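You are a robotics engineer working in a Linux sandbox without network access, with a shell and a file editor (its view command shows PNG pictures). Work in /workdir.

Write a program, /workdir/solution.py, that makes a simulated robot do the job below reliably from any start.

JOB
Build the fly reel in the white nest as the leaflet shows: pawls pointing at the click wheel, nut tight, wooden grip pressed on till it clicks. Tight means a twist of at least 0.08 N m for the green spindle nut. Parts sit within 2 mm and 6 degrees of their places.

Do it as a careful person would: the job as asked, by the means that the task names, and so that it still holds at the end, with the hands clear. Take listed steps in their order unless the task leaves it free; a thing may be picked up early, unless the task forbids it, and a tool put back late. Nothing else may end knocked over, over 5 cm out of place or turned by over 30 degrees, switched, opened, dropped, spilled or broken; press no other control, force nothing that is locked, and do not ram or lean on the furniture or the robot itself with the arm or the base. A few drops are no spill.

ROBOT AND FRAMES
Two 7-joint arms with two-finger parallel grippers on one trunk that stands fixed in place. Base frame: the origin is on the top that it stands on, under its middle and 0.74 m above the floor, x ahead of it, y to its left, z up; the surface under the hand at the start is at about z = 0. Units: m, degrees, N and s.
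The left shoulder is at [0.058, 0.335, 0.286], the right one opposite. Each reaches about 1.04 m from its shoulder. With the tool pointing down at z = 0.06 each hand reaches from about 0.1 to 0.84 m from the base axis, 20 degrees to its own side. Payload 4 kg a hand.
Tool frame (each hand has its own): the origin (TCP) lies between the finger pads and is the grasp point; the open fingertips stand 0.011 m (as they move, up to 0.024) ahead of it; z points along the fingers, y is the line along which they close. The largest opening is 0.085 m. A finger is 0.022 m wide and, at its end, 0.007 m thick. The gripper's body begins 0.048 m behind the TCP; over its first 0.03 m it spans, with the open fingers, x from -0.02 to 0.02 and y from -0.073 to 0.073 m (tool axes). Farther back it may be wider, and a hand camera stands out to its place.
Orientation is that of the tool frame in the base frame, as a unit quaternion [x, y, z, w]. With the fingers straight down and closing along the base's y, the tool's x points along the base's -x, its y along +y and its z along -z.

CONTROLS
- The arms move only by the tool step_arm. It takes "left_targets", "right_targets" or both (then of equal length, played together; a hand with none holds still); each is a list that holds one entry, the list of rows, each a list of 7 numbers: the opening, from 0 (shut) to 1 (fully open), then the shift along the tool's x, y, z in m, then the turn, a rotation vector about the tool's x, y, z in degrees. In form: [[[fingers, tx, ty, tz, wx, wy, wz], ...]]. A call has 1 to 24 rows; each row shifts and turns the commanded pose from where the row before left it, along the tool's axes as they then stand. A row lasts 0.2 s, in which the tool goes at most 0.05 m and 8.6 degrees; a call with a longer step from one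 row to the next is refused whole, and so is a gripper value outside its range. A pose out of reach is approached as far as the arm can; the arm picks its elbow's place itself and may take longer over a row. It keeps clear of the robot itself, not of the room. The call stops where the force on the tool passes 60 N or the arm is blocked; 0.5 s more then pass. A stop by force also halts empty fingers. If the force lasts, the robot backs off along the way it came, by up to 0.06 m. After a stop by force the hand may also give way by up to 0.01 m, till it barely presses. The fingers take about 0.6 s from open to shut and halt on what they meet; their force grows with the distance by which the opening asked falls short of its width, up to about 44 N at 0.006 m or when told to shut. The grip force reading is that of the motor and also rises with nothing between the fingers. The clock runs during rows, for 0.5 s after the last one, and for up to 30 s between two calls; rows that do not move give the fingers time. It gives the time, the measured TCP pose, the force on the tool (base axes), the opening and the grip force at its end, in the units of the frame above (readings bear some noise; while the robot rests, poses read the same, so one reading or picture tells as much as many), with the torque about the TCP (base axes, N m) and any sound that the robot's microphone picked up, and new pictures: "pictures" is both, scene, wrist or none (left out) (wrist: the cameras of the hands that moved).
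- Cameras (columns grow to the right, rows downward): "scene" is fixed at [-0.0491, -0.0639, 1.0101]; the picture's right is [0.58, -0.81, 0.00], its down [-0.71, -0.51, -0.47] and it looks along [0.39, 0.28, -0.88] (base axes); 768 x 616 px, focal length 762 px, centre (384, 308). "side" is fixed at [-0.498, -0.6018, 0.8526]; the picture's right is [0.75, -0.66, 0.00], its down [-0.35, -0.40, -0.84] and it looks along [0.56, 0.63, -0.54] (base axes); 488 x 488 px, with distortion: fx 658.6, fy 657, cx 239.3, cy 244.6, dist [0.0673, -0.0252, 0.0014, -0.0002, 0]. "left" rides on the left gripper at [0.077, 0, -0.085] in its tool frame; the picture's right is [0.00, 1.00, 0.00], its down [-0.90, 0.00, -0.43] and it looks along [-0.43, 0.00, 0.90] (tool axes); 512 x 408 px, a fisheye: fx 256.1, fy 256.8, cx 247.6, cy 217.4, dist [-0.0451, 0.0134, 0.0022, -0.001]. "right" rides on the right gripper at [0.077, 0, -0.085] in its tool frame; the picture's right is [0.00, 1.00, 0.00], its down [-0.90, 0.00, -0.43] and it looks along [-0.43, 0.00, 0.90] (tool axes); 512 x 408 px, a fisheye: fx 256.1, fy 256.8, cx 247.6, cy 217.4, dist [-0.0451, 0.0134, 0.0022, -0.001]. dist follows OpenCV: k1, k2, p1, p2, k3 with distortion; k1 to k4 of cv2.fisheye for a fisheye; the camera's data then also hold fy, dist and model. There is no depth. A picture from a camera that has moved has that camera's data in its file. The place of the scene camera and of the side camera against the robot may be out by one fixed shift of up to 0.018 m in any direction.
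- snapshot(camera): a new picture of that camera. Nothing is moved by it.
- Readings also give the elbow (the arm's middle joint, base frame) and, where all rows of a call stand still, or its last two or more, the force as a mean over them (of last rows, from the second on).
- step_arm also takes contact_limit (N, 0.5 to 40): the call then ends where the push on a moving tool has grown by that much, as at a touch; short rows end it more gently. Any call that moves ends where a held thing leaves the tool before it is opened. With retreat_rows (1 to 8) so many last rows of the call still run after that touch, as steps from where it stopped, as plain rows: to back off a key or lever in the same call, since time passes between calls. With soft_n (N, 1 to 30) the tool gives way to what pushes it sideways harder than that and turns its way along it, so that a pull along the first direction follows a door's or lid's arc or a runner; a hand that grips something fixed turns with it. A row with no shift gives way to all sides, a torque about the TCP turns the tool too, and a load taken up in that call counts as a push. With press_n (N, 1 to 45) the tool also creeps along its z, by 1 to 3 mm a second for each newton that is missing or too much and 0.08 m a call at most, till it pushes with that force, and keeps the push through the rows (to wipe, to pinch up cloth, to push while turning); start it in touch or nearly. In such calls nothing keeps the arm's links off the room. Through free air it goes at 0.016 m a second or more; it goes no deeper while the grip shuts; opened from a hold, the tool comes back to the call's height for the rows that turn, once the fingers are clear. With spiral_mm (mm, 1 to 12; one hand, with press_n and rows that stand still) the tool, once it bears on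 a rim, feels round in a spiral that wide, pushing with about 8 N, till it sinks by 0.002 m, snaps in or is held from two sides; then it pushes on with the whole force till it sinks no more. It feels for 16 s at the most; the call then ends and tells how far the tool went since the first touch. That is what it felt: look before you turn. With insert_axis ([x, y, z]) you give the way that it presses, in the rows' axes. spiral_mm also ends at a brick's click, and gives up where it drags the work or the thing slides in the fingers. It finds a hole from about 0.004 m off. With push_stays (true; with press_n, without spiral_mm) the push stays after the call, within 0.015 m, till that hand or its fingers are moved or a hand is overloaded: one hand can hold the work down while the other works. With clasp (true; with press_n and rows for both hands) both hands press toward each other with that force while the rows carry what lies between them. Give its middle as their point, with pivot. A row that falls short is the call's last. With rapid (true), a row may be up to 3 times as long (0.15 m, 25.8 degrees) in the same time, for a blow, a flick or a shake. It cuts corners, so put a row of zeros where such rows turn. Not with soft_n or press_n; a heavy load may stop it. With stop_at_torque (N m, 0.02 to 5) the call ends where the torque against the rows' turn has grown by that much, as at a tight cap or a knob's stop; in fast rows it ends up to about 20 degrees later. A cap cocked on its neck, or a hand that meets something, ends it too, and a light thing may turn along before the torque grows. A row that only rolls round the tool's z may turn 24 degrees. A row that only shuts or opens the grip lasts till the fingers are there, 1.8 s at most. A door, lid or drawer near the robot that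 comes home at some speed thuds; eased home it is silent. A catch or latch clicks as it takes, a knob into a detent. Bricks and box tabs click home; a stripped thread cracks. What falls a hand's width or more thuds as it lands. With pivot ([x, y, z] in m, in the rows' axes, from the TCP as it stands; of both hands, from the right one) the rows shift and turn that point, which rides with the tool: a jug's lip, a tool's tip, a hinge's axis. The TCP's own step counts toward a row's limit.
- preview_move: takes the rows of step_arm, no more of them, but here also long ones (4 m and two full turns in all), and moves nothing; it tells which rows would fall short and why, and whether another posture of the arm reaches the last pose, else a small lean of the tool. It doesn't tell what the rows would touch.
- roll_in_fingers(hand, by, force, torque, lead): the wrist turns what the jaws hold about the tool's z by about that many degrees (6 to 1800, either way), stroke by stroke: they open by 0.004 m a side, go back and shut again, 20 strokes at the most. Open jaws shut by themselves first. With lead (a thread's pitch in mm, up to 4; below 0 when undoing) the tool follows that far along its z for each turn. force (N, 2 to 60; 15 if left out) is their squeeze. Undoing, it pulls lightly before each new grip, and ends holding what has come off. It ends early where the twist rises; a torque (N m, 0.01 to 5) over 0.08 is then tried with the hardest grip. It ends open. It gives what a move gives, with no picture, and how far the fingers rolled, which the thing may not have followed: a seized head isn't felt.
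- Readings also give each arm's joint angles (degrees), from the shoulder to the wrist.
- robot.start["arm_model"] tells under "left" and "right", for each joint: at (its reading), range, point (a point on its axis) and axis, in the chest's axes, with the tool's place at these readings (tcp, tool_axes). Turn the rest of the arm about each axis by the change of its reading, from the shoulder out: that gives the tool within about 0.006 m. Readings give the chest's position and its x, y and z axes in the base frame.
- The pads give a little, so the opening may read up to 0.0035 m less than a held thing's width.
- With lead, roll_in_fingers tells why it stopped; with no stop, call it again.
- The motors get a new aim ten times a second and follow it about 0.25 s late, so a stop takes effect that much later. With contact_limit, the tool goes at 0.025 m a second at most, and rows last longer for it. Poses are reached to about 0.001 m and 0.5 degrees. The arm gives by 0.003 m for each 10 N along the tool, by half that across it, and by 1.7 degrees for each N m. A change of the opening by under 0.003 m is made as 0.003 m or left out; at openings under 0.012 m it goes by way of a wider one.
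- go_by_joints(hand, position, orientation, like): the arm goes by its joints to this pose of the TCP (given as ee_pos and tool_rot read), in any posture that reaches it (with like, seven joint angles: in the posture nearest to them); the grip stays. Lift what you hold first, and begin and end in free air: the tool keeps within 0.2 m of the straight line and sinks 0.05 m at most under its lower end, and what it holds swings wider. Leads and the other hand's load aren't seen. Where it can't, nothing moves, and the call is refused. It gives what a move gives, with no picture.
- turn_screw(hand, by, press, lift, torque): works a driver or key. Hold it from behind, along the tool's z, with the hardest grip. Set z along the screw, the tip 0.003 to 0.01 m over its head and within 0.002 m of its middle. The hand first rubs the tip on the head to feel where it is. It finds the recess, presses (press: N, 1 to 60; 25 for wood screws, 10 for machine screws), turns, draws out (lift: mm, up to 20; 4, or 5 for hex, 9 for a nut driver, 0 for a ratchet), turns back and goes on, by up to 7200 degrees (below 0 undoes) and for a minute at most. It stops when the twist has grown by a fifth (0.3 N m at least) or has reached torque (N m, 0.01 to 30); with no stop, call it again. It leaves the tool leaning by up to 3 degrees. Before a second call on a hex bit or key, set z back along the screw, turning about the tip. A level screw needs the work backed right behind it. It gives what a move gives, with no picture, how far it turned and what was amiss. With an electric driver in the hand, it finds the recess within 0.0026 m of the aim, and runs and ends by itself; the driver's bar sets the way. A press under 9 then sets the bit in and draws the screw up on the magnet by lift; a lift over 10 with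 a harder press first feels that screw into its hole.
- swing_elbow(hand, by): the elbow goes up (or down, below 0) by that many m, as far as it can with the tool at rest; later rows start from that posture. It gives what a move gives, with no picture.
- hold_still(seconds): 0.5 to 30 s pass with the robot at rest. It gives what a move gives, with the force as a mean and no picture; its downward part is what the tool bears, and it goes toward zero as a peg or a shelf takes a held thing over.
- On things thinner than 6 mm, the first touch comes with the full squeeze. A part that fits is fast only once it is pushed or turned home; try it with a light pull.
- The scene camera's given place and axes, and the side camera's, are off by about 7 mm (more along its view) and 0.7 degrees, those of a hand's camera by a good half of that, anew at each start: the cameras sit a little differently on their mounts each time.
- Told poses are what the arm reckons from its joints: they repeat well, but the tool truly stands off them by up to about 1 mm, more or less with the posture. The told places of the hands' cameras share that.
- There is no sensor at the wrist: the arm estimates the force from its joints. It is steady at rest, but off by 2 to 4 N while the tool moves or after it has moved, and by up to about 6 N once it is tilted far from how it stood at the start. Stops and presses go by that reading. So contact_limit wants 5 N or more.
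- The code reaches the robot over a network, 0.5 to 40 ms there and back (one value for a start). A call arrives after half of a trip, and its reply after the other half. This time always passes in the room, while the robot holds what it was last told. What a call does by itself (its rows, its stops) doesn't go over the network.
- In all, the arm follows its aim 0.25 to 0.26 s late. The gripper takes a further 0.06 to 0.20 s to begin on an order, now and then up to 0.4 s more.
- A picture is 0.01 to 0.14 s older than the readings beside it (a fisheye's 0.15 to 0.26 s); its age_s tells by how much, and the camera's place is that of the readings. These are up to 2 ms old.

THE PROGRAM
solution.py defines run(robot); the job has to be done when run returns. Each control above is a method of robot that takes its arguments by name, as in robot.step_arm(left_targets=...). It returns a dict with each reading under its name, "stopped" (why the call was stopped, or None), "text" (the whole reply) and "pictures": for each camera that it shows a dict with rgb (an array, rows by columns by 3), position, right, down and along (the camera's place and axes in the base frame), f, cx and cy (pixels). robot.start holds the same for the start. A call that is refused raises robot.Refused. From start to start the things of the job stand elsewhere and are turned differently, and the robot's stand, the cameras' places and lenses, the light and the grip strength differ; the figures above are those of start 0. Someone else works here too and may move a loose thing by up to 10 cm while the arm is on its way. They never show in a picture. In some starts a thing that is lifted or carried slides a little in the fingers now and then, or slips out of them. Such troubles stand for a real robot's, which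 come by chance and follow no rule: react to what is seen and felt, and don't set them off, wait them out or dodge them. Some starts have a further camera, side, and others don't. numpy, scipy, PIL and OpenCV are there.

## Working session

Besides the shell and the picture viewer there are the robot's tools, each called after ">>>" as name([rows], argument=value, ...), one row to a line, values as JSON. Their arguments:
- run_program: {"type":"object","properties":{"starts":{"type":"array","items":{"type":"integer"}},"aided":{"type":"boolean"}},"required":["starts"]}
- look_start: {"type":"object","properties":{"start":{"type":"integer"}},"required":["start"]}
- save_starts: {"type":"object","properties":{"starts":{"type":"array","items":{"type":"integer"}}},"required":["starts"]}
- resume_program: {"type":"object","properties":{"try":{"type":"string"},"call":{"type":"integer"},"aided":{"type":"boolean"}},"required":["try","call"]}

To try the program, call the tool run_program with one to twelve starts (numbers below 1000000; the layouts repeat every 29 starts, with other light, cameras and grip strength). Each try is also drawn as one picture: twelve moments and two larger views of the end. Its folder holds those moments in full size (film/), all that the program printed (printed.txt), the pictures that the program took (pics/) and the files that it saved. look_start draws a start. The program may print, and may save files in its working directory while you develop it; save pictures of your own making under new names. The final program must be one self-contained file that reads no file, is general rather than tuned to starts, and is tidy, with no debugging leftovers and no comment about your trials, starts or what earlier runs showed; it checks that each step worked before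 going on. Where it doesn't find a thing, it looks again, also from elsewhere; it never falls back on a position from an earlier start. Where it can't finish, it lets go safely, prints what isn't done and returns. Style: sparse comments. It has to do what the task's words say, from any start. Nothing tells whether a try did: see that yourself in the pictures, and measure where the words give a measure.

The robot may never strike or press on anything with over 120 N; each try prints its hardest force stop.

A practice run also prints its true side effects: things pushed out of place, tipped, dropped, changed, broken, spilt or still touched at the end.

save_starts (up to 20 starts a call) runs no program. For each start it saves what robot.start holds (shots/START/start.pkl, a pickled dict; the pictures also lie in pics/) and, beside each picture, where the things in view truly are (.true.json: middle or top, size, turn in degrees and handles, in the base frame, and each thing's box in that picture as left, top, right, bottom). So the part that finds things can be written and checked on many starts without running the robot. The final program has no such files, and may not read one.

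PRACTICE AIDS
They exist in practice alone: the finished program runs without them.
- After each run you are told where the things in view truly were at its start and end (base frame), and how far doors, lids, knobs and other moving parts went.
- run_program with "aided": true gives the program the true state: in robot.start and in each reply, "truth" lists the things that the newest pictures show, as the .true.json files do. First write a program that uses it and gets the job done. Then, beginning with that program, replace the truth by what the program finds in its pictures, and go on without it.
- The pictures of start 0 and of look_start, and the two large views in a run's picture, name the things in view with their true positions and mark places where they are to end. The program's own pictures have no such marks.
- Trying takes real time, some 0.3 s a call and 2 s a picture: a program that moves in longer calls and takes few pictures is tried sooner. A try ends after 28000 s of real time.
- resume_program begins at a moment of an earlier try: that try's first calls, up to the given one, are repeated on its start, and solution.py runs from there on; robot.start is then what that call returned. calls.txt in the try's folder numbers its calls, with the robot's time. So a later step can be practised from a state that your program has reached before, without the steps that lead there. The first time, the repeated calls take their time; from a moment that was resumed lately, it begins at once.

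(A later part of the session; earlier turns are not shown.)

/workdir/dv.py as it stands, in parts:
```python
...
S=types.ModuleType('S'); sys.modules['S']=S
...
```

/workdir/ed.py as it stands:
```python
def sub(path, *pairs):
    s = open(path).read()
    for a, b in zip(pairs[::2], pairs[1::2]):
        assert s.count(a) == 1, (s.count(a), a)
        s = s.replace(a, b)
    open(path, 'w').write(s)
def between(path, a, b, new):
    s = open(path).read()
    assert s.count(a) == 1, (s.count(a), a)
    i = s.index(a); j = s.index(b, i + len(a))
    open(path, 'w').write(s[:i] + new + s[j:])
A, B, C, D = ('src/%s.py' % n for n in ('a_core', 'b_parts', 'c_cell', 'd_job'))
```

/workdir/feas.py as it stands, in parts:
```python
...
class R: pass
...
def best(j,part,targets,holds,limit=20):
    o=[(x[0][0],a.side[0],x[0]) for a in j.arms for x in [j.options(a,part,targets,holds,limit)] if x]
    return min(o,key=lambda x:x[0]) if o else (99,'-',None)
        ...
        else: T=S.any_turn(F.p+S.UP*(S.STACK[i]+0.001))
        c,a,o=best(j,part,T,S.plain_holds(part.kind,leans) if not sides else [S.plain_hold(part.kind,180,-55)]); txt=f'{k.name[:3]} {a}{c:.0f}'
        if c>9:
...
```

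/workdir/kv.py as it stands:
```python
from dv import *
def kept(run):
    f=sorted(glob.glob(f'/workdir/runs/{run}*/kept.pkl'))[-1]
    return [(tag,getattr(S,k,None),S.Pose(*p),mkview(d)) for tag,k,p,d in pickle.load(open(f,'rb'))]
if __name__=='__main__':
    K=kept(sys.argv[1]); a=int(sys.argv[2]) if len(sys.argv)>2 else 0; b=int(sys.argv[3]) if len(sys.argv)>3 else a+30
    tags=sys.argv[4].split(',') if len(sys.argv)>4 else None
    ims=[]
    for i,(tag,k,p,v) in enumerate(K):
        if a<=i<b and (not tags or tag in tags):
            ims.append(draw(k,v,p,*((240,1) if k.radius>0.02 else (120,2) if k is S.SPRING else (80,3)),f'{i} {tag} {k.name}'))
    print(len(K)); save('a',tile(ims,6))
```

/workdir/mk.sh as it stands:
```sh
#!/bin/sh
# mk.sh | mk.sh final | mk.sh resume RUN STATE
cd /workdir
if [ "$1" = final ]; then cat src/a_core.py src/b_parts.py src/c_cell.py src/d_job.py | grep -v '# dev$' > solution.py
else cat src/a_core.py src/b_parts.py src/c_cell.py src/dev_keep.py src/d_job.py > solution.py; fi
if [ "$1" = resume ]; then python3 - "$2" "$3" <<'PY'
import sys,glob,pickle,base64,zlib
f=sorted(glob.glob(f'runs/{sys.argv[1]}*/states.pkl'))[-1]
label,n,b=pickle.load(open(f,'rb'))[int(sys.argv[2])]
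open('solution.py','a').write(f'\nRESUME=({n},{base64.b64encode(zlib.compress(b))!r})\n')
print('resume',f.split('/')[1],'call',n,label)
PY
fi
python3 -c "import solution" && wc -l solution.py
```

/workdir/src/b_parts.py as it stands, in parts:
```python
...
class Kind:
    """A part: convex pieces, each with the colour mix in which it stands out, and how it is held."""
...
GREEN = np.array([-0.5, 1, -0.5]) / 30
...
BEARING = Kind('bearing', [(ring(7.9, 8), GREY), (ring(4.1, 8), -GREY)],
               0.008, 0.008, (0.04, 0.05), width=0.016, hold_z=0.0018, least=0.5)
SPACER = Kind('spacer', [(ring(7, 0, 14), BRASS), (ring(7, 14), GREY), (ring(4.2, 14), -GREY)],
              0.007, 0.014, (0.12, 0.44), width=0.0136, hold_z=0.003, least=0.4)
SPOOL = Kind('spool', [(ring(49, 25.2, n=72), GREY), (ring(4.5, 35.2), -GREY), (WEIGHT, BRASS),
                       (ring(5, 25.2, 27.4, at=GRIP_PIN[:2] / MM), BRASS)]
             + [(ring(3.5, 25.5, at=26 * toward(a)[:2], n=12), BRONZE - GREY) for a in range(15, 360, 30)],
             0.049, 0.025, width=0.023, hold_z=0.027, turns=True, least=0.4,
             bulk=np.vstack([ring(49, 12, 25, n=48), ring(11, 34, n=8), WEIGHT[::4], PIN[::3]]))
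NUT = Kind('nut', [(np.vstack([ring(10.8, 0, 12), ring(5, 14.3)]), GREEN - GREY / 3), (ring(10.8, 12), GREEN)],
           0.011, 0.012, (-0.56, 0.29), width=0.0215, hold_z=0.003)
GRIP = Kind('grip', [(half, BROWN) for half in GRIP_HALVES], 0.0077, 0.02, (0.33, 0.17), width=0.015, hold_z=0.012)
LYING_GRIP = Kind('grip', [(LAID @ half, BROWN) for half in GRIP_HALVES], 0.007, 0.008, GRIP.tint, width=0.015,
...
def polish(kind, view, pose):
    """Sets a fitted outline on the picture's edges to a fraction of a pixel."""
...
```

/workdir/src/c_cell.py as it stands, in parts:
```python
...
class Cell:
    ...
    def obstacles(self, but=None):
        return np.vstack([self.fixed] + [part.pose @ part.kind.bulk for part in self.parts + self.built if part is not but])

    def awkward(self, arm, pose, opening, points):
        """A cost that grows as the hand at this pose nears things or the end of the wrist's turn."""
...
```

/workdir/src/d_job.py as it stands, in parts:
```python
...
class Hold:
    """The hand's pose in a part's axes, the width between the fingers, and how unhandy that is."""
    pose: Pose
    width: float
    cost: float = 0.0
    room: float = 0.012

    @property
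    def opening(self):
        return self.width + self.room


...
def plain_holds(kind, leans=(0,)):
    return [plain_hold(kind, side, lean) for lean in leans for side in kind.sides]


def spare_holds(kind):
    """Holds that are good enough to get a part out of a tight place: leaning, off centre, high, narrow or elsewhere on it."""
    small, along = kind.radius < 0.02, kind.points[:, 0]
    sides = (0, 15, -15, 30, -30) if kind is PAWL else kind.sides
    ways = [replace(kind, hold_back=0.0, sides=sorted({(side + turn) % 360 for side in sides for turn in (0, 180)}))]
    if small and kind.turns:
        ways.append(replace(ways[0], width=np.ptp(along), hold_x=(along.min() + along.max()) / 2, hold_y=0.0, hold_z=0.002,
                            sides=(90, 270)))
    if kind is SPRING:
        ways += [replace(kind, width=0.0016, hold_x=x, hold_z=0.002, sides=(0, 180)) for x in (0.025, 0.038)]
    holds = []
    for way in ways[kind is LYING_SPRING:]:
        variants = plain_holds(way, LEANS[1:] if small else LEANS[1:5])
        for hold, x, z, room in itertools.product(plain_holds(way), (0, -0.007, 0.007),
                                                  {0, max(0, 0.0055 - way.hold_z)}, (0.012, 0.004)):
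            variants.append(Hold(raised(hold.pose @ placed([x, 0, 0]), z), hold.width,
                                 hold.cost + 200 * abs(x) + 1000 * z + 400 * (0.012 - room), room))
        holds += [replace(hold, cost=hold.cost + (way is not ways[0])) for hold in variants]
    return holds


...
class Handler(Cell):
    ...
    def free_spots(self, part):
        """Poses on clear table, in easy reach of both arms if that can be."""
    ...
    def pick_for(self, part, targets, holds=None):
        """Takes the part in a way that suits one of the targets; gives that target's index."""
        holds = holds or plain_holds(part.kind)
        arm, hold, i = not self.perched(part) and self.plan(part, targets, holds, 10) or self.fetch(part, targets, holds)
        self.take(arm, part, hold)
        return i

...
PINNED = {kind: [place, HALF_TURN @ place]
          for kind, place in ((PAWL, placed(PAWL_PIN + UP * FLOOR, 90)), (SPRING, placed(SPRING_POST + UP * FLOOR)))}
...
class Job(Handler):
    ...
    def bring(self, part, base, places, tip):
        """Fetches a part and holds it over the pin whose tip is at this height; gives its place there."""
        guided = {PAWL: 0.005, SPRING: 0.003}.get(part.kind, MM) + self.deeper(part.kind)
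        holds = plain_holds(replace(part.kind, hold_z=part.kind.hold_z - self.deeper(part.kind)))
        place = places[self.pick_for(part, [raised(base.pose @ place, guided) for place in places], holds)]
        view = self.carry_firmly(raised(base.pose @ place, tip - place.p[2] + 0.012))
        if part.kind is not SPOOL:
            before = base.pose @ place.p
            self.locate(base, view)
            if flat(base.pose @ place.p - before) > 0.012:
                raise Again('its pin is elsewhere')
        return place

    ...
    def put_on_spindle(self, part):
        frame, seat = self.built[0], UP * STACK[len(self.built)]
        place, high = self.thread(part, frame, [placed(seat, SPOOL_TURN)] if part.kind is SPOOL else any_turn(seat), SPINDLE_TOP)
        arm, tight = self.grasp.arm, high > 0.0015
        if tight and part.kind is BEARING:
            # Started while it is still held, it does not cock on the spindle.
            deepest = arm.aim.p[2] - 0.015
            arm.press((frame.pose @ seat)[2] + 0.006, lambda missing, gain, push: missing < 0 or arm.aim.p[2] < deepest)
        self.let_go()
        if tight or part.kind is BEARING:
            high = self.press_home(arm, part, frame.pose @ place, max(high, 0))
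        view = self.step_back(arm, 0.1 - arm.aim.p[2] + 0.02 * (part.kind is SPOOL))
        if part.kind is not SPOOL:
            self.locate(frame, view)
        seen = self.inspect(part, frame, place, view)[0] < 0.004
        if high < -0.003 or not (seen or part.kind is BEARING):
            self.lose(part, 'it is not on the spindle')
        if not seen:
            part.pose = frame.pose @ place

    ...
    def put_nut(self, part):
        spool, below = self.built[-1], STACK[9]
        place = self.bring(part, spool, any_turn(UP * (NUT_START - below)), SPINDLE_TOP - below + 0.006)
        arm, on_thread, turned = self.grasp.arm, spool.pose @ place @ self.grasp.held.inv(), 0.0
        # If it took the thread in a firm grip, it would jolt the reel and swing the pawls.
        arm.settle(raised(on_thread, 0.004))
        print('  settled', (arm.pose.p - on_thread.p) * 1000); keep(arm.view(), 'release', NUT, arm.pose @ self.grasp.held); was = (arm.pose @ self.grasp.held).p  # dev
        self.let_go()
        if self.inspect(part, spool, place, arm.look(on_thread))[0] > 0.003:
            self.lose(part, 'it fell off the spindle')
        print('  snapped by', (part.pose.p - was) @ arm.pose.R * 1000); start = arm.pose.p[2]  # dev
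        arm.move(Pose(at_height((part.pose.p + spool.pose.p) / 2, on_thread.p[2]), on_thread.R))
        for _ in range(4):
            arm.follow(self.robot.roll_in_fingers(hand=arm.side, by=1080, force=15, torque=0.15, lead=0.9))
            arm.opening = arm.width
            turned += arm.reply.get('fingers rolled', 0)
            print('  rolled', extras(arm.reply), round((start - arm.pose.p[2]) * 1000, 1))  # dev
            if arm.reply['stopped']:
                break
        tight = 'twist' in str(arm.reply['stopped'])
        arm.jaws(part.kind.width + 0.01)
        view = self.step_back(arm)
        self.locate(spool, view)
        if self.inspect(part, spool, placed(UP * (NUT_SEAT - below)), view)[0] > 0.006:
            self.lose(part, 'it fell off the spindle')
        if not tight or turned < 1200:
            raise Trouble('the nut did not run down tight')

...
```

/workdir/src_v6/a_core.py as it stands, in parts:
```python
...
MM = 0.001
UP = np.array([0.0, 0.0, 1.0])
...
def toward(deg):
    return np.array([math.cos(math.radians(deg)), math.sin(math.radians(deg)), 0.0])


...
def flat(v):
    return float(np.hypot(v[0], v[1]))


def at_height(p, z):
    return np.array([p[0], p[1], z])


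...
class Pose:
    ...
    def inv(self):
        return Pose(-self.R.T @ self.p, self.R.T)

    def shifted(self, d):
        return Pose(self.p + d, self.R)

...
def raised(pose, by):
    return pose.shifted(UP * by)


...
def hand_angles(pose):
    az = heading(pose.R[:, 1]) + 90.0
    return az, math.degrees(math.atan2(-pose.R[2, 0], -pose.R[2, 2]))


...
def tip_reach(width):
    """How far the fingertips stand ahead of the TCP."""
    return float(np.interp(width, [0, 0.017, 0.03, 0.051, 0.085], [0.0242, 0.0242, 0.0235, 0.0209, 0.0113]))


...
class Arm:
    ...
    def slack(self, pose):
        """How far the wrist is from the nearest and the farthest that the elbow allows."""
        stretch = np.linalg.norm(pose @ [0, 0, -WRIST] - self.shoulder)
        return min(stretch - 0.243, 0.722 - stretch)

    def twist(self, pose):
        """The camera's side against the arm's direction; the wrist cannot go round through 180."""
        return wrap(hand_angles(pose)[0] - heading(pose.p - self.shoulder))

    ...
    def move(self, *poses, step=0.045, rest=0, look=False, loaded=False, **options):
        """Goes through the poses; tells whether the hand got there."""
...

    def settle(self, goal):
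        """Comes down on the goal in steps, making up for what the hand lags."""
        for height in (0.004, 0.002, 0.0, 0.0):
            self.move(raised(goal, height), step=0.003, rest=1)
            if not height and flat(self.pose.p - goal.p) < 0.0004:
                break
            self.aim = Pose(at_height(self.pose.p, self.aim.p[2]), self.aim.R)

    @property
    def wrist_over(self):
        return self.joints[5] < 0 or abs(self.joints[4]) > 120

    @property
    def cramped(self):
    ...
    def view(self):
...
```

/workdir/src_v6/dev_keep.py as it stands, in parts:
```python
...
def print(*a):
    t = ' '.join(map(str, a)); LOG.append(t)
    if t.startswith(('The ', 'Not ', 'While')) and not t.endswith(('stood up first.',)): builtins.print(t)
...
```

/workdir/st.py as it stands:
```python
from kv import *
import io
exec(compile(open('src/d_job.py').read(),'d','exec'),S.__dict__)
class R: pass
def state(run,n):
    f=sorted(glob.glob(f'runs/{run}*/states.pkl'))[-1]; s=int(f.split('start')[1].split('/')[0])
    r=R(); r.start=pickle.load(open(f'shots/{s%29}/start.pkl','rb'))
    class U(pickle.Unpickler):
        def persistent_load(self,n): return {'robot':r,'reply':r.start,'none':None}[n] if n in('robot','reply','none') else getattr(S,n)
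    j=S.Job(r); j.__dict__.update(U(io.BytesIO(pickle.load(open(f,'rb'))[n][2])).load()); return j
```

```bash
cd /workdir && cp -r src src_v7 && cat runs/052_start83/log.txt | cut -c1-250 | tail -50; cat dv.py; cat > t.py <<'E'
from st import *
j=state('052_start83',4)
print('nest',j.nest.p,j.nest.yaw)
part=[p for p in j.parts if p.kind.name=='pawl'][0]
print(part.pose.p,part.pose.yaw)
frame=j.built[0]
places=[pl for pl in S.PINNED[S.PAWL] if all(S.flat((frame.pose@pl).p-o.pose.p)>0.005 for o in j.built)]
T=[S.raised(frame.pose@pl,0.005) for pl in places]
pts=j.obstacles(part)
for arm in j.arms:
    for h in S.plain_holds(S.PAWL):
        put=T[0]@h.pose; pick=part.pose@h.pose
        print(arm.side,np.round(S.hand_angles(put)),'put',round(j.awkward(arm,put,h.width+0.006,pts),1),round(arm.twist(put)),round(arm.slack(put),3),'pick',round(j.awkward(arm,pick,h.opening,pts),1),round(arm.twist(pick)),round(arm.slack(pick),3))
print([s.p for s in j.free_spots(part)[::12]])
E
python3 t.py
```

```text
left fix [-0.24  4.47 -6.14] [-0.13  0.32 -0.19] nest [0.27 0.34 0.  ] -0.342877233417596 0.5596370786815158 6
stock 12 / 12 [('fram', 271, 597, 0, 0.55), ('spoo', 365, 142, 0, 0.91), ('clic', 135, 272, 0, 0.76), ('nut', 188, 263, 0, 0.63), ('spac', 167, 546, 0, 0.83), ('pawl', 125, 100, 0, 0.72), ('pawl', 109, 140, 0, 0.71), ('spri', 5, 178, 0, 0.76), ('spri
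plan frame left [130. -15.] [135. -15.] [ 1.36 -1.36 59.22] 8 1.5 [  16.   33.   72.  105.  -15.   76. -119.]
  seen [-0.45 -0.25] -0.3 0.44
  seen [-0.24  0.02] 0.3 0.46
  down [ 0.08 -0.02 -0.42] False [0.6 0.3 1. ]
  closed 0.0075 0.39 [ 0.24 -0.09  0.58] -0.1
  carried 0.0075 0.38 [ 0.03 -0.   -0.  ] -0.0
  lowered [0.68 0.52 2.96] True [0.3 0.9 1.7] 
  placed [0.26 0.65] 0.5 0.44
== state 1 click wheel call 59
   unwound [-59.4, 27.1, 19.8, 64.1, -8.6, 90.1, -37.7]
plan click wheel right [-30.  15.] [-30.  15.] [ 1.59 -0.92 27.21] 23 2.6 [ 25.  33. -49.  63.  25.  93. -62.]
  seen [-0.55 -0.86] 0.0 0.59
  seen [0.12 0.5 ] 0.0 0.48
  down [ 0.21  0.22 -0.21] False [-0.1 -0.8  0.5]
  closed 0.0221 0.38 [ 0.16 -0.1  -0.12] -0.2
  carried 0.0221 0.37 [ 0.02  0.   -0.  ] 0.0
  lowered [0.7  0.32 2.67] True [-0.3  0.3  1. ] 
  seen [0.86 0.35] 0.0 0.53
The click wheel once more: it had to be moved first.
== state 2 click wheel call 76
plan click wheel right [-60.  -0.] [-60.  -0.] [ 0.    0.   25.68] 23 1.0 [  45.   53.  -36.   83.   17.   49. -109.]
  seen [-0.26  0.35] 0.0 0.68
  seen [0.31 0.  ] 0.0 0.48
  down [ 0.22 -0.1  -0.38] False [-0.9 -0.4  0. ]
  closed 0.0224 0.41 [-0.01 -0.04  0.14] 0.2
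  carried 0.0224 0.48 [0.03 0.03 0.  ] 0.0
  base [-1.14 -0.43] -0.42 0.39
  lowered [-0.07  0.58  2.36] False [ 0.  -1.5  4.6] 
  base [-0.25  0.42] 0.41 0.43
  placed [-0.33  0.95] 0.0 0.69
== state 3 pawl call 89
plan pawl right [-33.  -0.] [65. -0.] [-3.63  1.69 28.7 ] 12 5.0 [  69.   68.  -18.   31.   16.   82. -138.]
  seen [-0.14 -0.43] 2.4 0.64
  seen [-0.11 -0.05] -3.9 0.5
  down [-0.31  0.18  0.4 ] False [ 0.1 -1.4  0.5]
  closed 0.0119 0.23 [ 0.41 -0.39 -0.4 ] -0.1
  carried 0.0119 0.38 [-0.2   0.25 -0.  ] 0.0
  base [-0.6   0.17] 0.16 0.38
  lowered [-0.02 -0.33 -0.  ] False [-0.3 -1.2  0.8] 
  base [-0.16 -1.12] -0.58 0.49
  placed [0.1 0. ] 0.7 0.77
== state 4 pawl call 101
The pawl once more: it seemed to lie out of reach.
== state 5 pawl call 101
   unwound [-58.5, 27.3, 20.7, 63.9, -9.4, 90.4, -38.1]
stock 9 / 9 [('spoo', 365, 142, 0, 0.91), ('nut', 188, 262, 0, 0.62), ('spac', 168, 546, 0, 0.83), ('pawl', 125, 100, 0, 0.73), ('spri', 4, 177, 0, 0.76), ('spri', 253, 71, 0, 0.6), ('bear', 274, 422, 0, 0.98), ('bear', 378, 426, 0, 0.88), ('grip', 1
Not done: the pawl lies out of reach. Still to fit: pawl, spring, spring, bearing, spacer, bearing, spool, nut, grip
The verdict: 11 seen; frame z 0.037 tilt 0 odd: [('pawl spring', np.float64(251.7), 70.0, 0), ('small spool bearing', np.float64(88.1), 0, 0), ('red pawl', np.float64(257.1), 51.0, 0), ('pawl spring', np.float64(273.6), 53.0, 0), ('small spool bearin
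import sys, pickle, glob, os
sys.path.insert(0,'/workdir')
import numpy as np, cv2
np.set_printoptions(precision=4, suppress=True, linewidth=200)
from tl import truth
import types
S=types.ModuleType('S'); sys.modules['S']=S
for f in sorted(glob.glob('/workdir/src/[a-c]_*.py')):
    exec(compile(open(f).read(),f,'exec'),S.__dict__)
def mkview(d):
    v=S.View.__new__(S.View); v.__dict__.update(d)
    v.rgb=d['rgb'].astype(np.float32)*np.float32(d['gains'])
    for k in ('told','pose','hand'): setattr(v,k,S.Pose(*d[k]))
    return v
def survey(s):
    f=sorted(glob.glob(f'/workdir/runs/*_start{s}/survey.pkl'))[-1]
    d=pickle.load(open(f,'rb'))
    return [mkview(v) for v in d['views']], S.placed(*d['nest'])
def save(name,rgb):
    cv2.imwrite('/workdir/v/'+name+'.png',np.clip(rgb,0,255).astype(np.uint8)[...,::-1])
def tile(ims,k):
    ims=list(ims); ims+=[ims[0]*0]*(-len(ims)%k)
    return np.vstack([np.hstack(ims[i:i+k]) for i in range(0,len(ims),k)])
FIX13={'left':np.r_[np.array([0.445,-0.842,1.51])/1000,np.radians([-0.109,-0.068,-0.227])],'right':np.r_[np.array([-1.479,-1.243,7.713])/1000,np.radians([0.184,0.579,-0.343])]}
def oldviews(run,tag):
    log=pickle.load(open(f'/workdir/runs/{run}/log.pkl','rb'))
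    out=[]
    for side in ('left','right'):
        n=[e for e in log if e['side']==side and e['tag']=='nest']
        if not n: continue
        v=S.View(n[0]['pic'],FIX13[side],np.ones(3)); nest=S.find_nest(v)
        g=np.array([200,200,190.])/np.median(v.sample(nest@S.plan_grid(S.UP*0.005,0.04,0.004)),axis=(0,1))
        for e in log:
            if e['tag']==tag and e['side']==side:
                v=S.View(e['pic'],FIX13[side],g); v.hand=S.Pose(e.get('cp'),e.get('cR')); out.append(v)
    return out
def draw(kind,v,pose,size=80,zoom=3,label=''):
    o=S.Outline(kind,v,pose); c=(o.uv.min(0)+o.uv.max(0))/2
    im=cv2.resize(cv2.getRectSubPix(v.rgb,(size,size),tuple(map(float,c))),None,fx=zoom,fy=zoom,interpolation=cv2.INTER_CUBIC)
    sup=o.support(np.zeros((1,4)))[0]
    for p,s in zip((o.uv-c+size/2)*zoom-0.5,sup):
        cv2.circle(im,tuple(np.round(p).astype(int).tolist()),0,(0,255,0) if s>0.3 else (255,255,0) if s>0 else (255,0,255),-1)
    im=np.clip(im,0,255).astype(np.uint8)
    cv2.putText(im,label,(2,12),0,0.42,(255,255,255),1)
    return im
KN={'fly reel frame':S.FRAME,'bronze click wheel':S.WHEEL,'red pawl':S.PAWL,'pawl spring':S.SPRING,'small spool bearing':S.BEARING,'brass bearing spacer':S.SPACER,'fly reel spool':S.SPOOL,'green spindle nut':S.NUT,'wooden grip':S.LYING_GRIP}
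def tpose(t):
    c=S.at_height(t['centre'],0); y=t['yaw']; n=t['name']
    if n=='pawl spring': return S.placed(c-0.0183*S.toward(y+90),y+90)
    if n=='red pawl': return S.placed(c+0.002*S.toward(y),y+180)
    if n=='wooden grip': return S.placed(c,y+180)
    if n=='fly reel frame': return S.placed(c-0.008*S.toward(y+90),y+90)
    return S.placed(c,y)
nest [0.2709 0.3375 0.    ] -0.5969782309224456
[0.1249 0.0998 0.    ] 36.9
right [74. -0.] put inf 1 -0.009 pick 3.3 119 0.196
right [89. -0.] put inf 16 -0.008 pick 25.0 135 0.195
right [59. -0.] put inf -14 -0.008 pick 0.0 104 0.197
right [244.  -0.] put inf 171 -0.009 pick 0.0 -71 0.196
left [74. -0.] put inf 67 -0.02 pick 4.5 -83 0.008
left [89. -0.] put inf 82 -0.021 pick 26.2 -68 0.009
left [59. -0.] put inf 52 -0.019 pick 1.3 -98 0.007
left [244.  -0.] put inf -123 -0.019 pick 1.3 87 0.007
[array([0.2637, 0.1276, 0.    ]), array([0.2033, 0.0832, 0.    ]), array([0.3247, 0.217 , 0.    ]), array([0.37  , 0.2465, 0.    ]), array([0.3081, 0.0671, 0.    ])]
```

```bash
cd /workdir && ls runs/052_start83 runs/052_start83/film; cat x_nut.py; cat nutstat.py
```

```text
runs/052_start83:
calls.txt
film
film.png
kept.pkl
log.txt
pics
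printed.txt
solution.py
states.pkl

runs/052_start83/film:
00_0s.png
01_19s.png
02_39s.png
03_61s.png
04_83s.png
05_101s.png
06_128s.png
07_158s.png
08_188s.png
09_225s.png
10_269s.png
11_307s.png

def put_nut(self, part):
    spool, below = self.built[-1], STACK[9]
    place = self.bring(part, spool, any_turn(UP * (NUT_START - below)), SPINDLE_TOP - below + 0.006)
    arm, on = self.grasp.arm, spool.pose @ place @ self.grasp.held.inv()
    def tr():
        T = arm.reply['truth']; g = lambda n: [t for t in T if t['name'] == n]
        n, s, f = g('green spindle nut')[0], g('fly reel spool')[0], g('fly reel frame')[0]
        return (np.array(n['centre']) * 1000).round().astype(int), (np.array(s['centre']) * 1000).round().astype(int), np.array([wrap(2 * (t['yaw'] - f['yaw'])) / 2 for t in g('red pawl')])
    arm.move(raised(on, 0.008), rest=1)
    bias = []
    for d in [(0, 0)] * 3 + [(0.2, 0)] * 5 + [(-0.2, 0)] * 5 + [(0, 0.2)] * 5 + [(0, -0.2)] * 5 + [(0, 0)] * 2:
        arm.read(self.robot.step_arm(**{arm.side + '_targets': [[[0, d[0] * MM, d[1] * MM, 0, 0, 0, 0], [0] * 7]]}))
        print('step', d, (on.inv() @ arm.pose.p * 1000).round(2))
        bias.append(tr()[0] - (arm.pose @ self.grasp.held).p * 1000)
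    print('true nut - est', np.mean(bias, 0), 'tool', np.mean(bias, 0) @ on.R)
    rng = np.random.default_rng(1); sb = []
    for k in range(26):
        self.locate(spool, arm.look(raised(on, 0.02)))
        sb.append(tr()[1] - spool.pose.p * 1000)
        on = Pose((spool.pose @ place @ self.grasp.held.inv()).p, on.R)
        off = (0, 0.6, 1.0, 1.4)[k % 4] * toward(rng.uniform(0, 360))
        goal = on @ placed(off * MM)
        arm.settle(raised(goal, 0.004)); a = tr(); at = (on.inv() @ arm.pose.p * 1000).round(1)[:2]
        for h in (3, 2.5, 2, 1.5, 1, 0.5, 0):
            arm.move(Pose(at_height(arm.aim.p, on.p[2] + h * MM), on.R), loaded=True); b = tr()
            if b[1][2] > 41 or arm.force[2] > 3 or abs(b[0][2] - b[1][2]) < 32: break
        print('firm', at, (a[0] - a[1])[:2], 'h', round((arm.pose.p[2] - on.p[2]) * 1000, 1), 'Fz', arm.force[2], b[0] - b[1], b[1] - a[1], 'pawls', b[2] - a[2], b[2])
        az = hand_angles(on)[0]; p = arm.aim.p
        arm.move(hand_pose(p + UP * 0.0005, az + 90), loaded=True)
        for z in (1.5, 3, 5):
            arm.move(hand_pose(p + UP * z * MM, az + 90), loaded=True)
        if tr()[1][2] > 42: raise Trouble('still on')
    print('true spool - est', np.mean(sb, 0), 'tool', np.mean(sb, 0) @ on.R)
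    raise Trouble('end')
Job.put_nut = put_nut
Job.withdraw = lambda self: None
from kv import *
import re
D=[]
for d in sorted(glob.glob('runs/0[4-9]*_start*')):
    if not os.path.exists(d+'/kept.pkl'): continue
    raw=pickle.load(open(d+'/kept.pkl','rb'))
    for i,(tag,k,p,v) in enumerate(raw):
        if tag=='release' and i+1<len(raw):
            D.append((d[5:],[(t,getattr(S,k),S.Pose(*p),mkview(v)) for t,k,p,v in raw[i-3:i+2]])); break
```

```bash
cd /workdir && python3 -c "
import pickle,numpy as np
s=pickle.load(open('shots/25/start.pkl','rb'))
m=s['arm_model']
for side in m:
    print(side)
    if isinstance(m[side],dict):
        for k,v in m[side].items(): print(' ',k,v)
    else: print(m[side])
"; cat nests.json
```

```text
left
  at [10.03, 26.52, 52.23, 82.05, -20.91, 81.54, -137.67]
  range [[-175.0, 175.0], [-126.0, 126.0], [-175.0, 175.0], [2.0, 145.0], [-175.0, 175.0], [-117.0, 117.0], [-175.0, 175.0]]
  point [[0.06, 0.33, -0.1283], [0.0609, 0.3353, 0.0], [0.1545, 0.3252, 0.1883], [0.2508, 0.3042, 0.3743], [0.4071, 0.4384, 0.3414], [0.4847, 0.5087, 0.3258], [0.4848, 0.5086, 0.1583]]
  axis [[0.0, 0.0, -1.0], [0.1741, 0.9847, 0.0], [0.4397, -0.0777, 0.8948], [-0.5899, 0.7263, 0.353], [0.7316, 0.6657, -0.1471], [-0.673, 0.7396, -0.0001], [0.0001, -0.0001, -1.0]]
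  slides [False, False, False, False, False, False, False]
  tcp [0.4848, 0.5086, 0.0163]
  tool_axes [[-1.0, 0.0005, -0.0001], [0.0005, 1.0, -0.0001], [0.0001, -0.0001, -1.0]]
right
  at [49.72, 26.63, 0.19, 82.22, -0.07, 71.18, 130.49]
  range [[-175.0, 175.0], [-126.0, 126.0], [-175.0, 175.0], [2.0, 145.0], [-175.0, 175.0], [-117.0, 117.0], [-175.0, 175.0]]
  point [[0.06, -0.33, -0.1283], [0.0641, -0.3335, 0.0], [0.1299, -0.2657, 0.1881], [0.186, -0.1896, 0.3761], [0.3092, -0.0354, 0.3088], [0.3742, 0.041, 0.2746], [0.374, 0.041, 0.1071]]
  axis [[0.0, 0.0, 1.0], [-0.7629, 0.6465, 0.0], [-0.2898, -0.342, -0.8939], [-0.761, 0.6488, -0.0015], [-0.6144, -0.7198, 0.3232], [-0.7607, 0.6491, -0.0004], [0.0, 0.0007, 1.0]]
  slides [False, False, False, False, False, False, False]
  tcp [0.374, 0.0409, -0.0349]
  tool_axes [[-1.0, -0.0003, 0.0], [-0.0003, 1.0, -0.0007], [0.0, -0.0007, -1.0]]
{"0": [[0.3, 0.26], 5.7], "1": [[0.332, 0.163], -4.0], "2": [[0.356, 0.081], -5.5], "3": [[0.306, 0.348], 2.9], "4": [[0.327, 0.06], -6.5], "5": [[0.306, 0.109], 3.6], "6": [[0.339, 0.074], -4.5], "7": [[0.334, 0.199], -0.1], "8": [[0.343, 0.062], -5.6], "9": [[0.332, 0.061], -5.6], "10": [[0.341, 0.084], -3.7], "11": [[0.352, 0.144], -1.2], "12": [[0.327, 0.128], -0.7], "13": [[0.301, 0.105], 1.2], "14": [[0.347, 0.173], 4.6], "15": [[0.333, 0.158], 2.5], "16": [[0.343, 0.175], 6.4], "17": [[0.352, 0.036], -6.8], "18": [[0.341, 0.101], 4.6], "19": [[0.352, 0.122], 3.9], "20": [[0.321, 0.081], -1.4], "21": [[0.336, 0.194], -0.5], "22": [[0.353, 0.141], -5.5], "23": [[0.301, 0.111], -1.4], "24": [[0.374, 0.1], -7.3], "25": [[0.269, 0.339], -0.4], "26": [[0.332, 0.103], 4.2], "27": [[0.288, 0.1], -0.2], "28": [[0.248, 0.092], 7.2]}
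```

View /workdir/runs/052_start83/film.png

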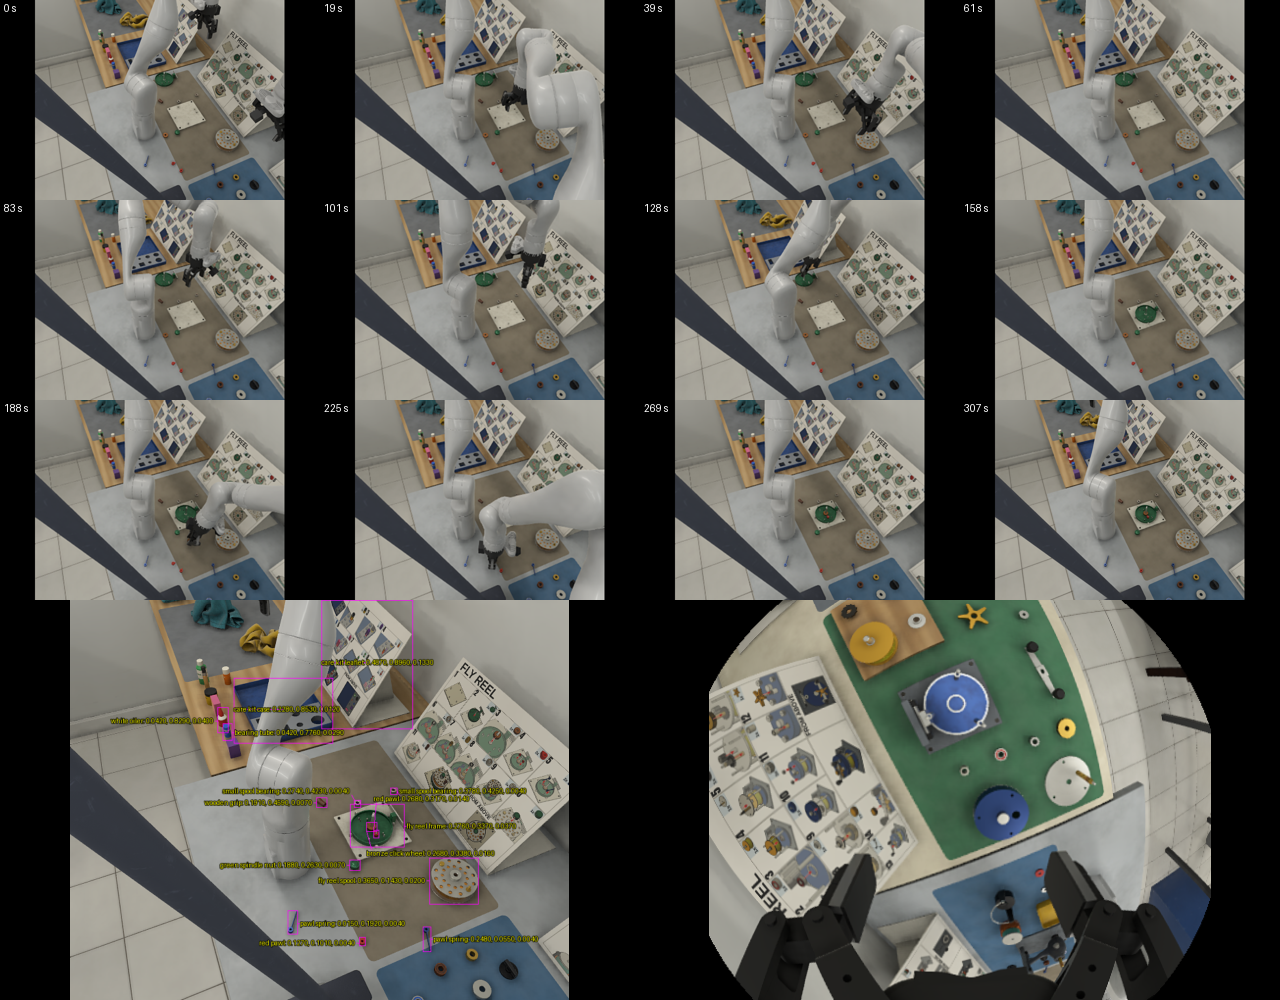

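```bash
cd /workdir && cat > t.py <<'E'
from ed import *
between(A,'    def settle(self, goal):','    @property\n    def wrist_over','''    def settle(self, goal):
        """Comes to rest right on the goal. The joints move in small steps, so aims round it are tried till one lands well."""
        self.move(raised(goal, 0.003), step=0.003, rest=1)
        self.move(goal, rest=1, loaded=True)
        tips, lags = UP * tip_reach(self.width), []
        for k in range(1, 25):
            if flat(self.pose @ tips - goal @ tips) < (0.2 + 0.012 * k) * MM:
                break
            lags.append(self.pose @ tips - self.aim @ tips)
            self.move(goal.shifted(0.4 * MM * (toward(137.5 * k) + k % 3 * UP) - np.mean(lags, axis=0)), rest=1, loaded=True)
        print('   settle', k, (self.pose @ tips - goal @ tips) * 1000)  # dev

''')
sub(B,"GRIP = Kind('grip', [(half","NUT_OUTLINE = replace(NUT, pieces=[(NUT.pieces[0][0], GREEN)])\nGRIP = Kind('grip', [(half")
sub(D,'''def spare_holds(kind):''','''def tilted(hold, lean):
    """The hold with the hand tipped a little about the fingertips' edge, which helps at the ends of the arm's reach."""
    edge = UP * (hold.pose.p[2] - tip_reach(hold.width))
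    turn = Rotation.from_rotvec(math.radians(lean) * hold.pose.R[:, 1]).as_matrix()
    return replace(hold, pose=Pose(edge, turn) @ hold.pose.shifted(-edge), cost=hold.cost + 3)


def spare_holds(kind):''',
'''        place = places[self.pick_for(''','''        holds += [tilted(hold, lean) for hold in holds for lean in (-6, 6) if part.kind in PINNED]
        place = places[self.pick_for(''',
"not (seen or part.kind is BEARING)","not (seen or part.kind in (BEARING, SPACER))",
'''        arm, on_thread, turned = self.grasp.arm, spool.pose @ place @ self.grasp.held.inv(), 0.0
''','''        arm, view = self.grasp.arm, self.grasp.arm.view()
        spool.pose = polish(SPOOL, view, spool.pose)
        self.grasp.held = view.hand.inv() @ polish(NUT_OUTLINE, view, view.hand @ self.grasp.held)
        on_thread, turned = spool.pose @ place @ self.grasp.held.inv(), 0.0
''',
"        arm.move(Pose(at_height((part.pose.p + spool.pose.p) / 2, on_thread.p[2]), on_thread.R))\n","        arm.move(Pose(at_height(spool.pose.p, on_thread.p[2]), on_thread.R))\n")
sub('feas.py',"c,a,o=best(j,part,T,S.plain_holds(part.kind,leans) if","c,a,o=best(j,part,T,S.plain_holds(part.kind,leans)+[S.tilted(h,l) for h in S.plain_holds(part.kind) for l in (-6,6) if k in S.PINNED] if",
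"        if c>9:","        if o and k in S.PINNED and abs(S.hand_angles(o[1].pose)[1])>1: txt+='T'\n        if c>9:")
E
python3 t.py && ./mk.sh && (python3 feas.py 25 3 0 1 2 4 5 6 7 8 9 10 11 12 13 > /tmp/f1 & python3 feas.py 14 15 16 17 18 19 20 21 22 23 24 26 27 28 > /tmp/f2; wait; cat /tmp/f1 /tmp/f2)
cat > t.py <<'E'
import glob,re,collections,numpy as np
sc=collections.defaultdict(list)
for f in sorted(glob.glob('runs/0[4-9]*/log.txt')):
    k=None
    for l in open(f):
        m=re.match(r'== state \d+ (.*) call',l)
        if m:k=m.group(1)
        if l.startswith('  placed'): sc[k].append(float(l.split()[-1]))
for k,v in sc.items(): print(k,len(v),sorted(v)[:8],np.median(v))
E
python3 t.py
```

```text
1728 solution.py
25 fra l2 cli -99/r1 paw r5 paw r8T spr r6 spr -99/r0 bea -99/l2 spa -99/l1 bea -99/l0 spo r1 nut r1 gri l4
3 fra l1 cli -99/r1 paw r6 paw l5 spr r5 spr l8 bea -99/l2 spa l3 bea l2 spo l1 nut l1 gri l4
0 fra l1 cli r0 paw r3 paw l4 spr r6 spr r4 bea -99/r2 spa r1 bea -99/l1 spo r1 nut r0 gri r4
1 fra l2 cli r0 paw l3 paw l3 spr r4 spr -99/l2 bea l3 spa r6 bea r2 spo r0 nut r0 gri r7
2 fra r0 cli r0 paw l3 paw l3 spr r4 spr -99/r2 bea r3 spa l1 bea r0 spo r1 nut r0 gri r4
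4 fra r1 cli l0 paw l3 paw -99/r4 spr r4 spr r4 bea r3 spa r1 bea l1 spo r0 nut r0 gri -99/r0
5 fra r1 cli l0 paw l3 paw l3 spr r4 spr r4 bea r3 spa r1 bea r1 spo r0 nut r0 gri -99/r0
6 fra l1 cli l0 paw r3 paw l3 spr r4 spr r4 bea r3 spa r1 bea r1 spo r0 nut r0 gri r4
7 fra l1 cli l0 paw -99/l2 paw r9 spr l7 spr r4 bea r3 spa r1 bea -99/r2 spo r0 nut r0 gri r8
8 fra r1 cli -99/l1 paw r3 paw l3 spr l4 spr l5 bea l3 spa l1 bea r4 spo l0 nut r0 gri -99/r0
9 fra l1 cli r4 paw l3 paw l3 spr l6 spr l5 bea r3 spa -99/r2 bea r2 spo r0 nut r0 gri -99/l1
10 fra l0 cli l0 paw l3 paw l4 spr -99/r1 spr r4 bea r3 spa l1 bea -99/r1 spo r0 nut r0 gri r6
11 fra l0 cli r0 paw r3 paw r4 spr r6 spr -99/r0 bea r3 spa -99/r1 bea -99/r2 spo r1 nut r0 gri r6
12 fra l0 cli -99/r2 paw r3 paw l3 spr l7 spr l4 bea r3 spa r1 bea r2 spo r0 nut r0 gri l4
13 fra l0 cli r0 paw l3 paw -99/l3 spr l4 spr l4 bea r3 spa r3 bea r1 spo l0 nut r0 gri -99/r1
14 fra r1 cli r0 paw l3 paw l3 spr r11T/l1 spr l5 bea l3 spa r1 bea l1 spo r0 nut r1 gri -99/r3
15 fra l0 cli l0 paw r3 paw -99/r2 spr r5 spr l4 bea r3 spa l3 bea r1 spo r0 nut r2 gri -99/r0
16 fra l1 cli r0 paw l3 paw r9T/l1 spr l4 spr l4 bea l3 spa l1 bea -99/r3 spo r0 nut r0 gri -99/r0
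17 fra l0 cli l1 paw l3 paw l3 spr l4 spr r10T/r1 bea r3 spa r1 bea r1 spo l0 nut r0 gri -99/r0
18 fra r1 cli l0 paw l8 paw l5 spr r4 spr l7 bea r3 spa r1 bea -99/r1 spo r0 nut r0 gri -99/l0
19 fra r1 cli l0 paw l3 paw l8 spr r4 spr r4 bea l13/l1 spa r1 bea r1 spo r1 nut r0 gri r4
20 fra l1 cli l0 paw l3 paw l10T/l1 spr l4 spr r5 bea r3 spa r2 bea r1 spo r1 nut r0 gri r4
21 fra l1 cli l0 paw l3 paw l7 spr r12T/r2 spr l5 bea -99/r1 spa l1 bea -99/r2 spo r1 nut r0 gri r4
22 fra l0 cli l0 paw r3 paw l3 spr l4 spr l5 bea l4 spa r1 bea -99/r1 spo r0 nut r0 gri -99/r2
23 fra r0 cli l0 paw -99/l2 paw l4 spr l14/r2 spr r8 bea r3 spa r1 bea l1 spo r1 nut r0 gri -99/r0
24 fra l0 cli l0 paw r8 paw l3 spr l6 spr r5 bea r3 spa r1 bea l1 spo l0 nut r0 gri -99/r1
26 fra l0 cli r0 paw l3 paw l3 spr l4 spr r6 bea r3 spa r1 bea r1 spo r0 nut r0 gri -99/l8[-0.07 -0.01]
27 fra l0 cli l0 paw r3 paw l3 spr r4 spr l4 bea l6 spa -99/r2 bea -99/r2 spo l0 nut r0 gri r6
28 fra r1 cli l0 paw r3 paw l3 spr r4 spr l12T/l1 bea r5 spa l1 bea r1 spo r1 nut -99/r2 gri -99/l7[-0.09 -0.05]
spool 26 [0.67, 0.67, 0.67, 0.68, 0.7, 0.7, 0.74, 0.74] 0.805
click wheel 36 [0.4, 0.41, 0.43, 0.43, 0.44, 0.45, 0.46, 0.51] 0.545
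pawl 110 [0.37, 0.39, 0.41, 0.41, 0.44, 0.44, 0.45, 0.45] 0.765
spring 59 [0.5, 0.51, 0.51, 0.52, 0.52, 0.52, 0.52, 0.53] 0.58
frame 36 [0.4, 0.41, 0.41, 0.42, 0.42, 0.44, 0.44, 0.44] 0.47
bearing 54 [0.4, 0.41, 0.44, 0.45, 0.47, 0.47, 0.48, 0.5] 0.605
spacer 28 [0.17, 0.24, 0.26, 0.26, 0.28, 0.28, 0.29, 0.32] 0.34
nut 52 [0.04, 0.04, 0.29, 0.32, 0.34, 0.34, 0.35, 0.36] 0.525
grip 26 [0.44, 0.45, 0.46, 0.46, 0.47, 0.48, 0.48, 0.52] 0.59
```

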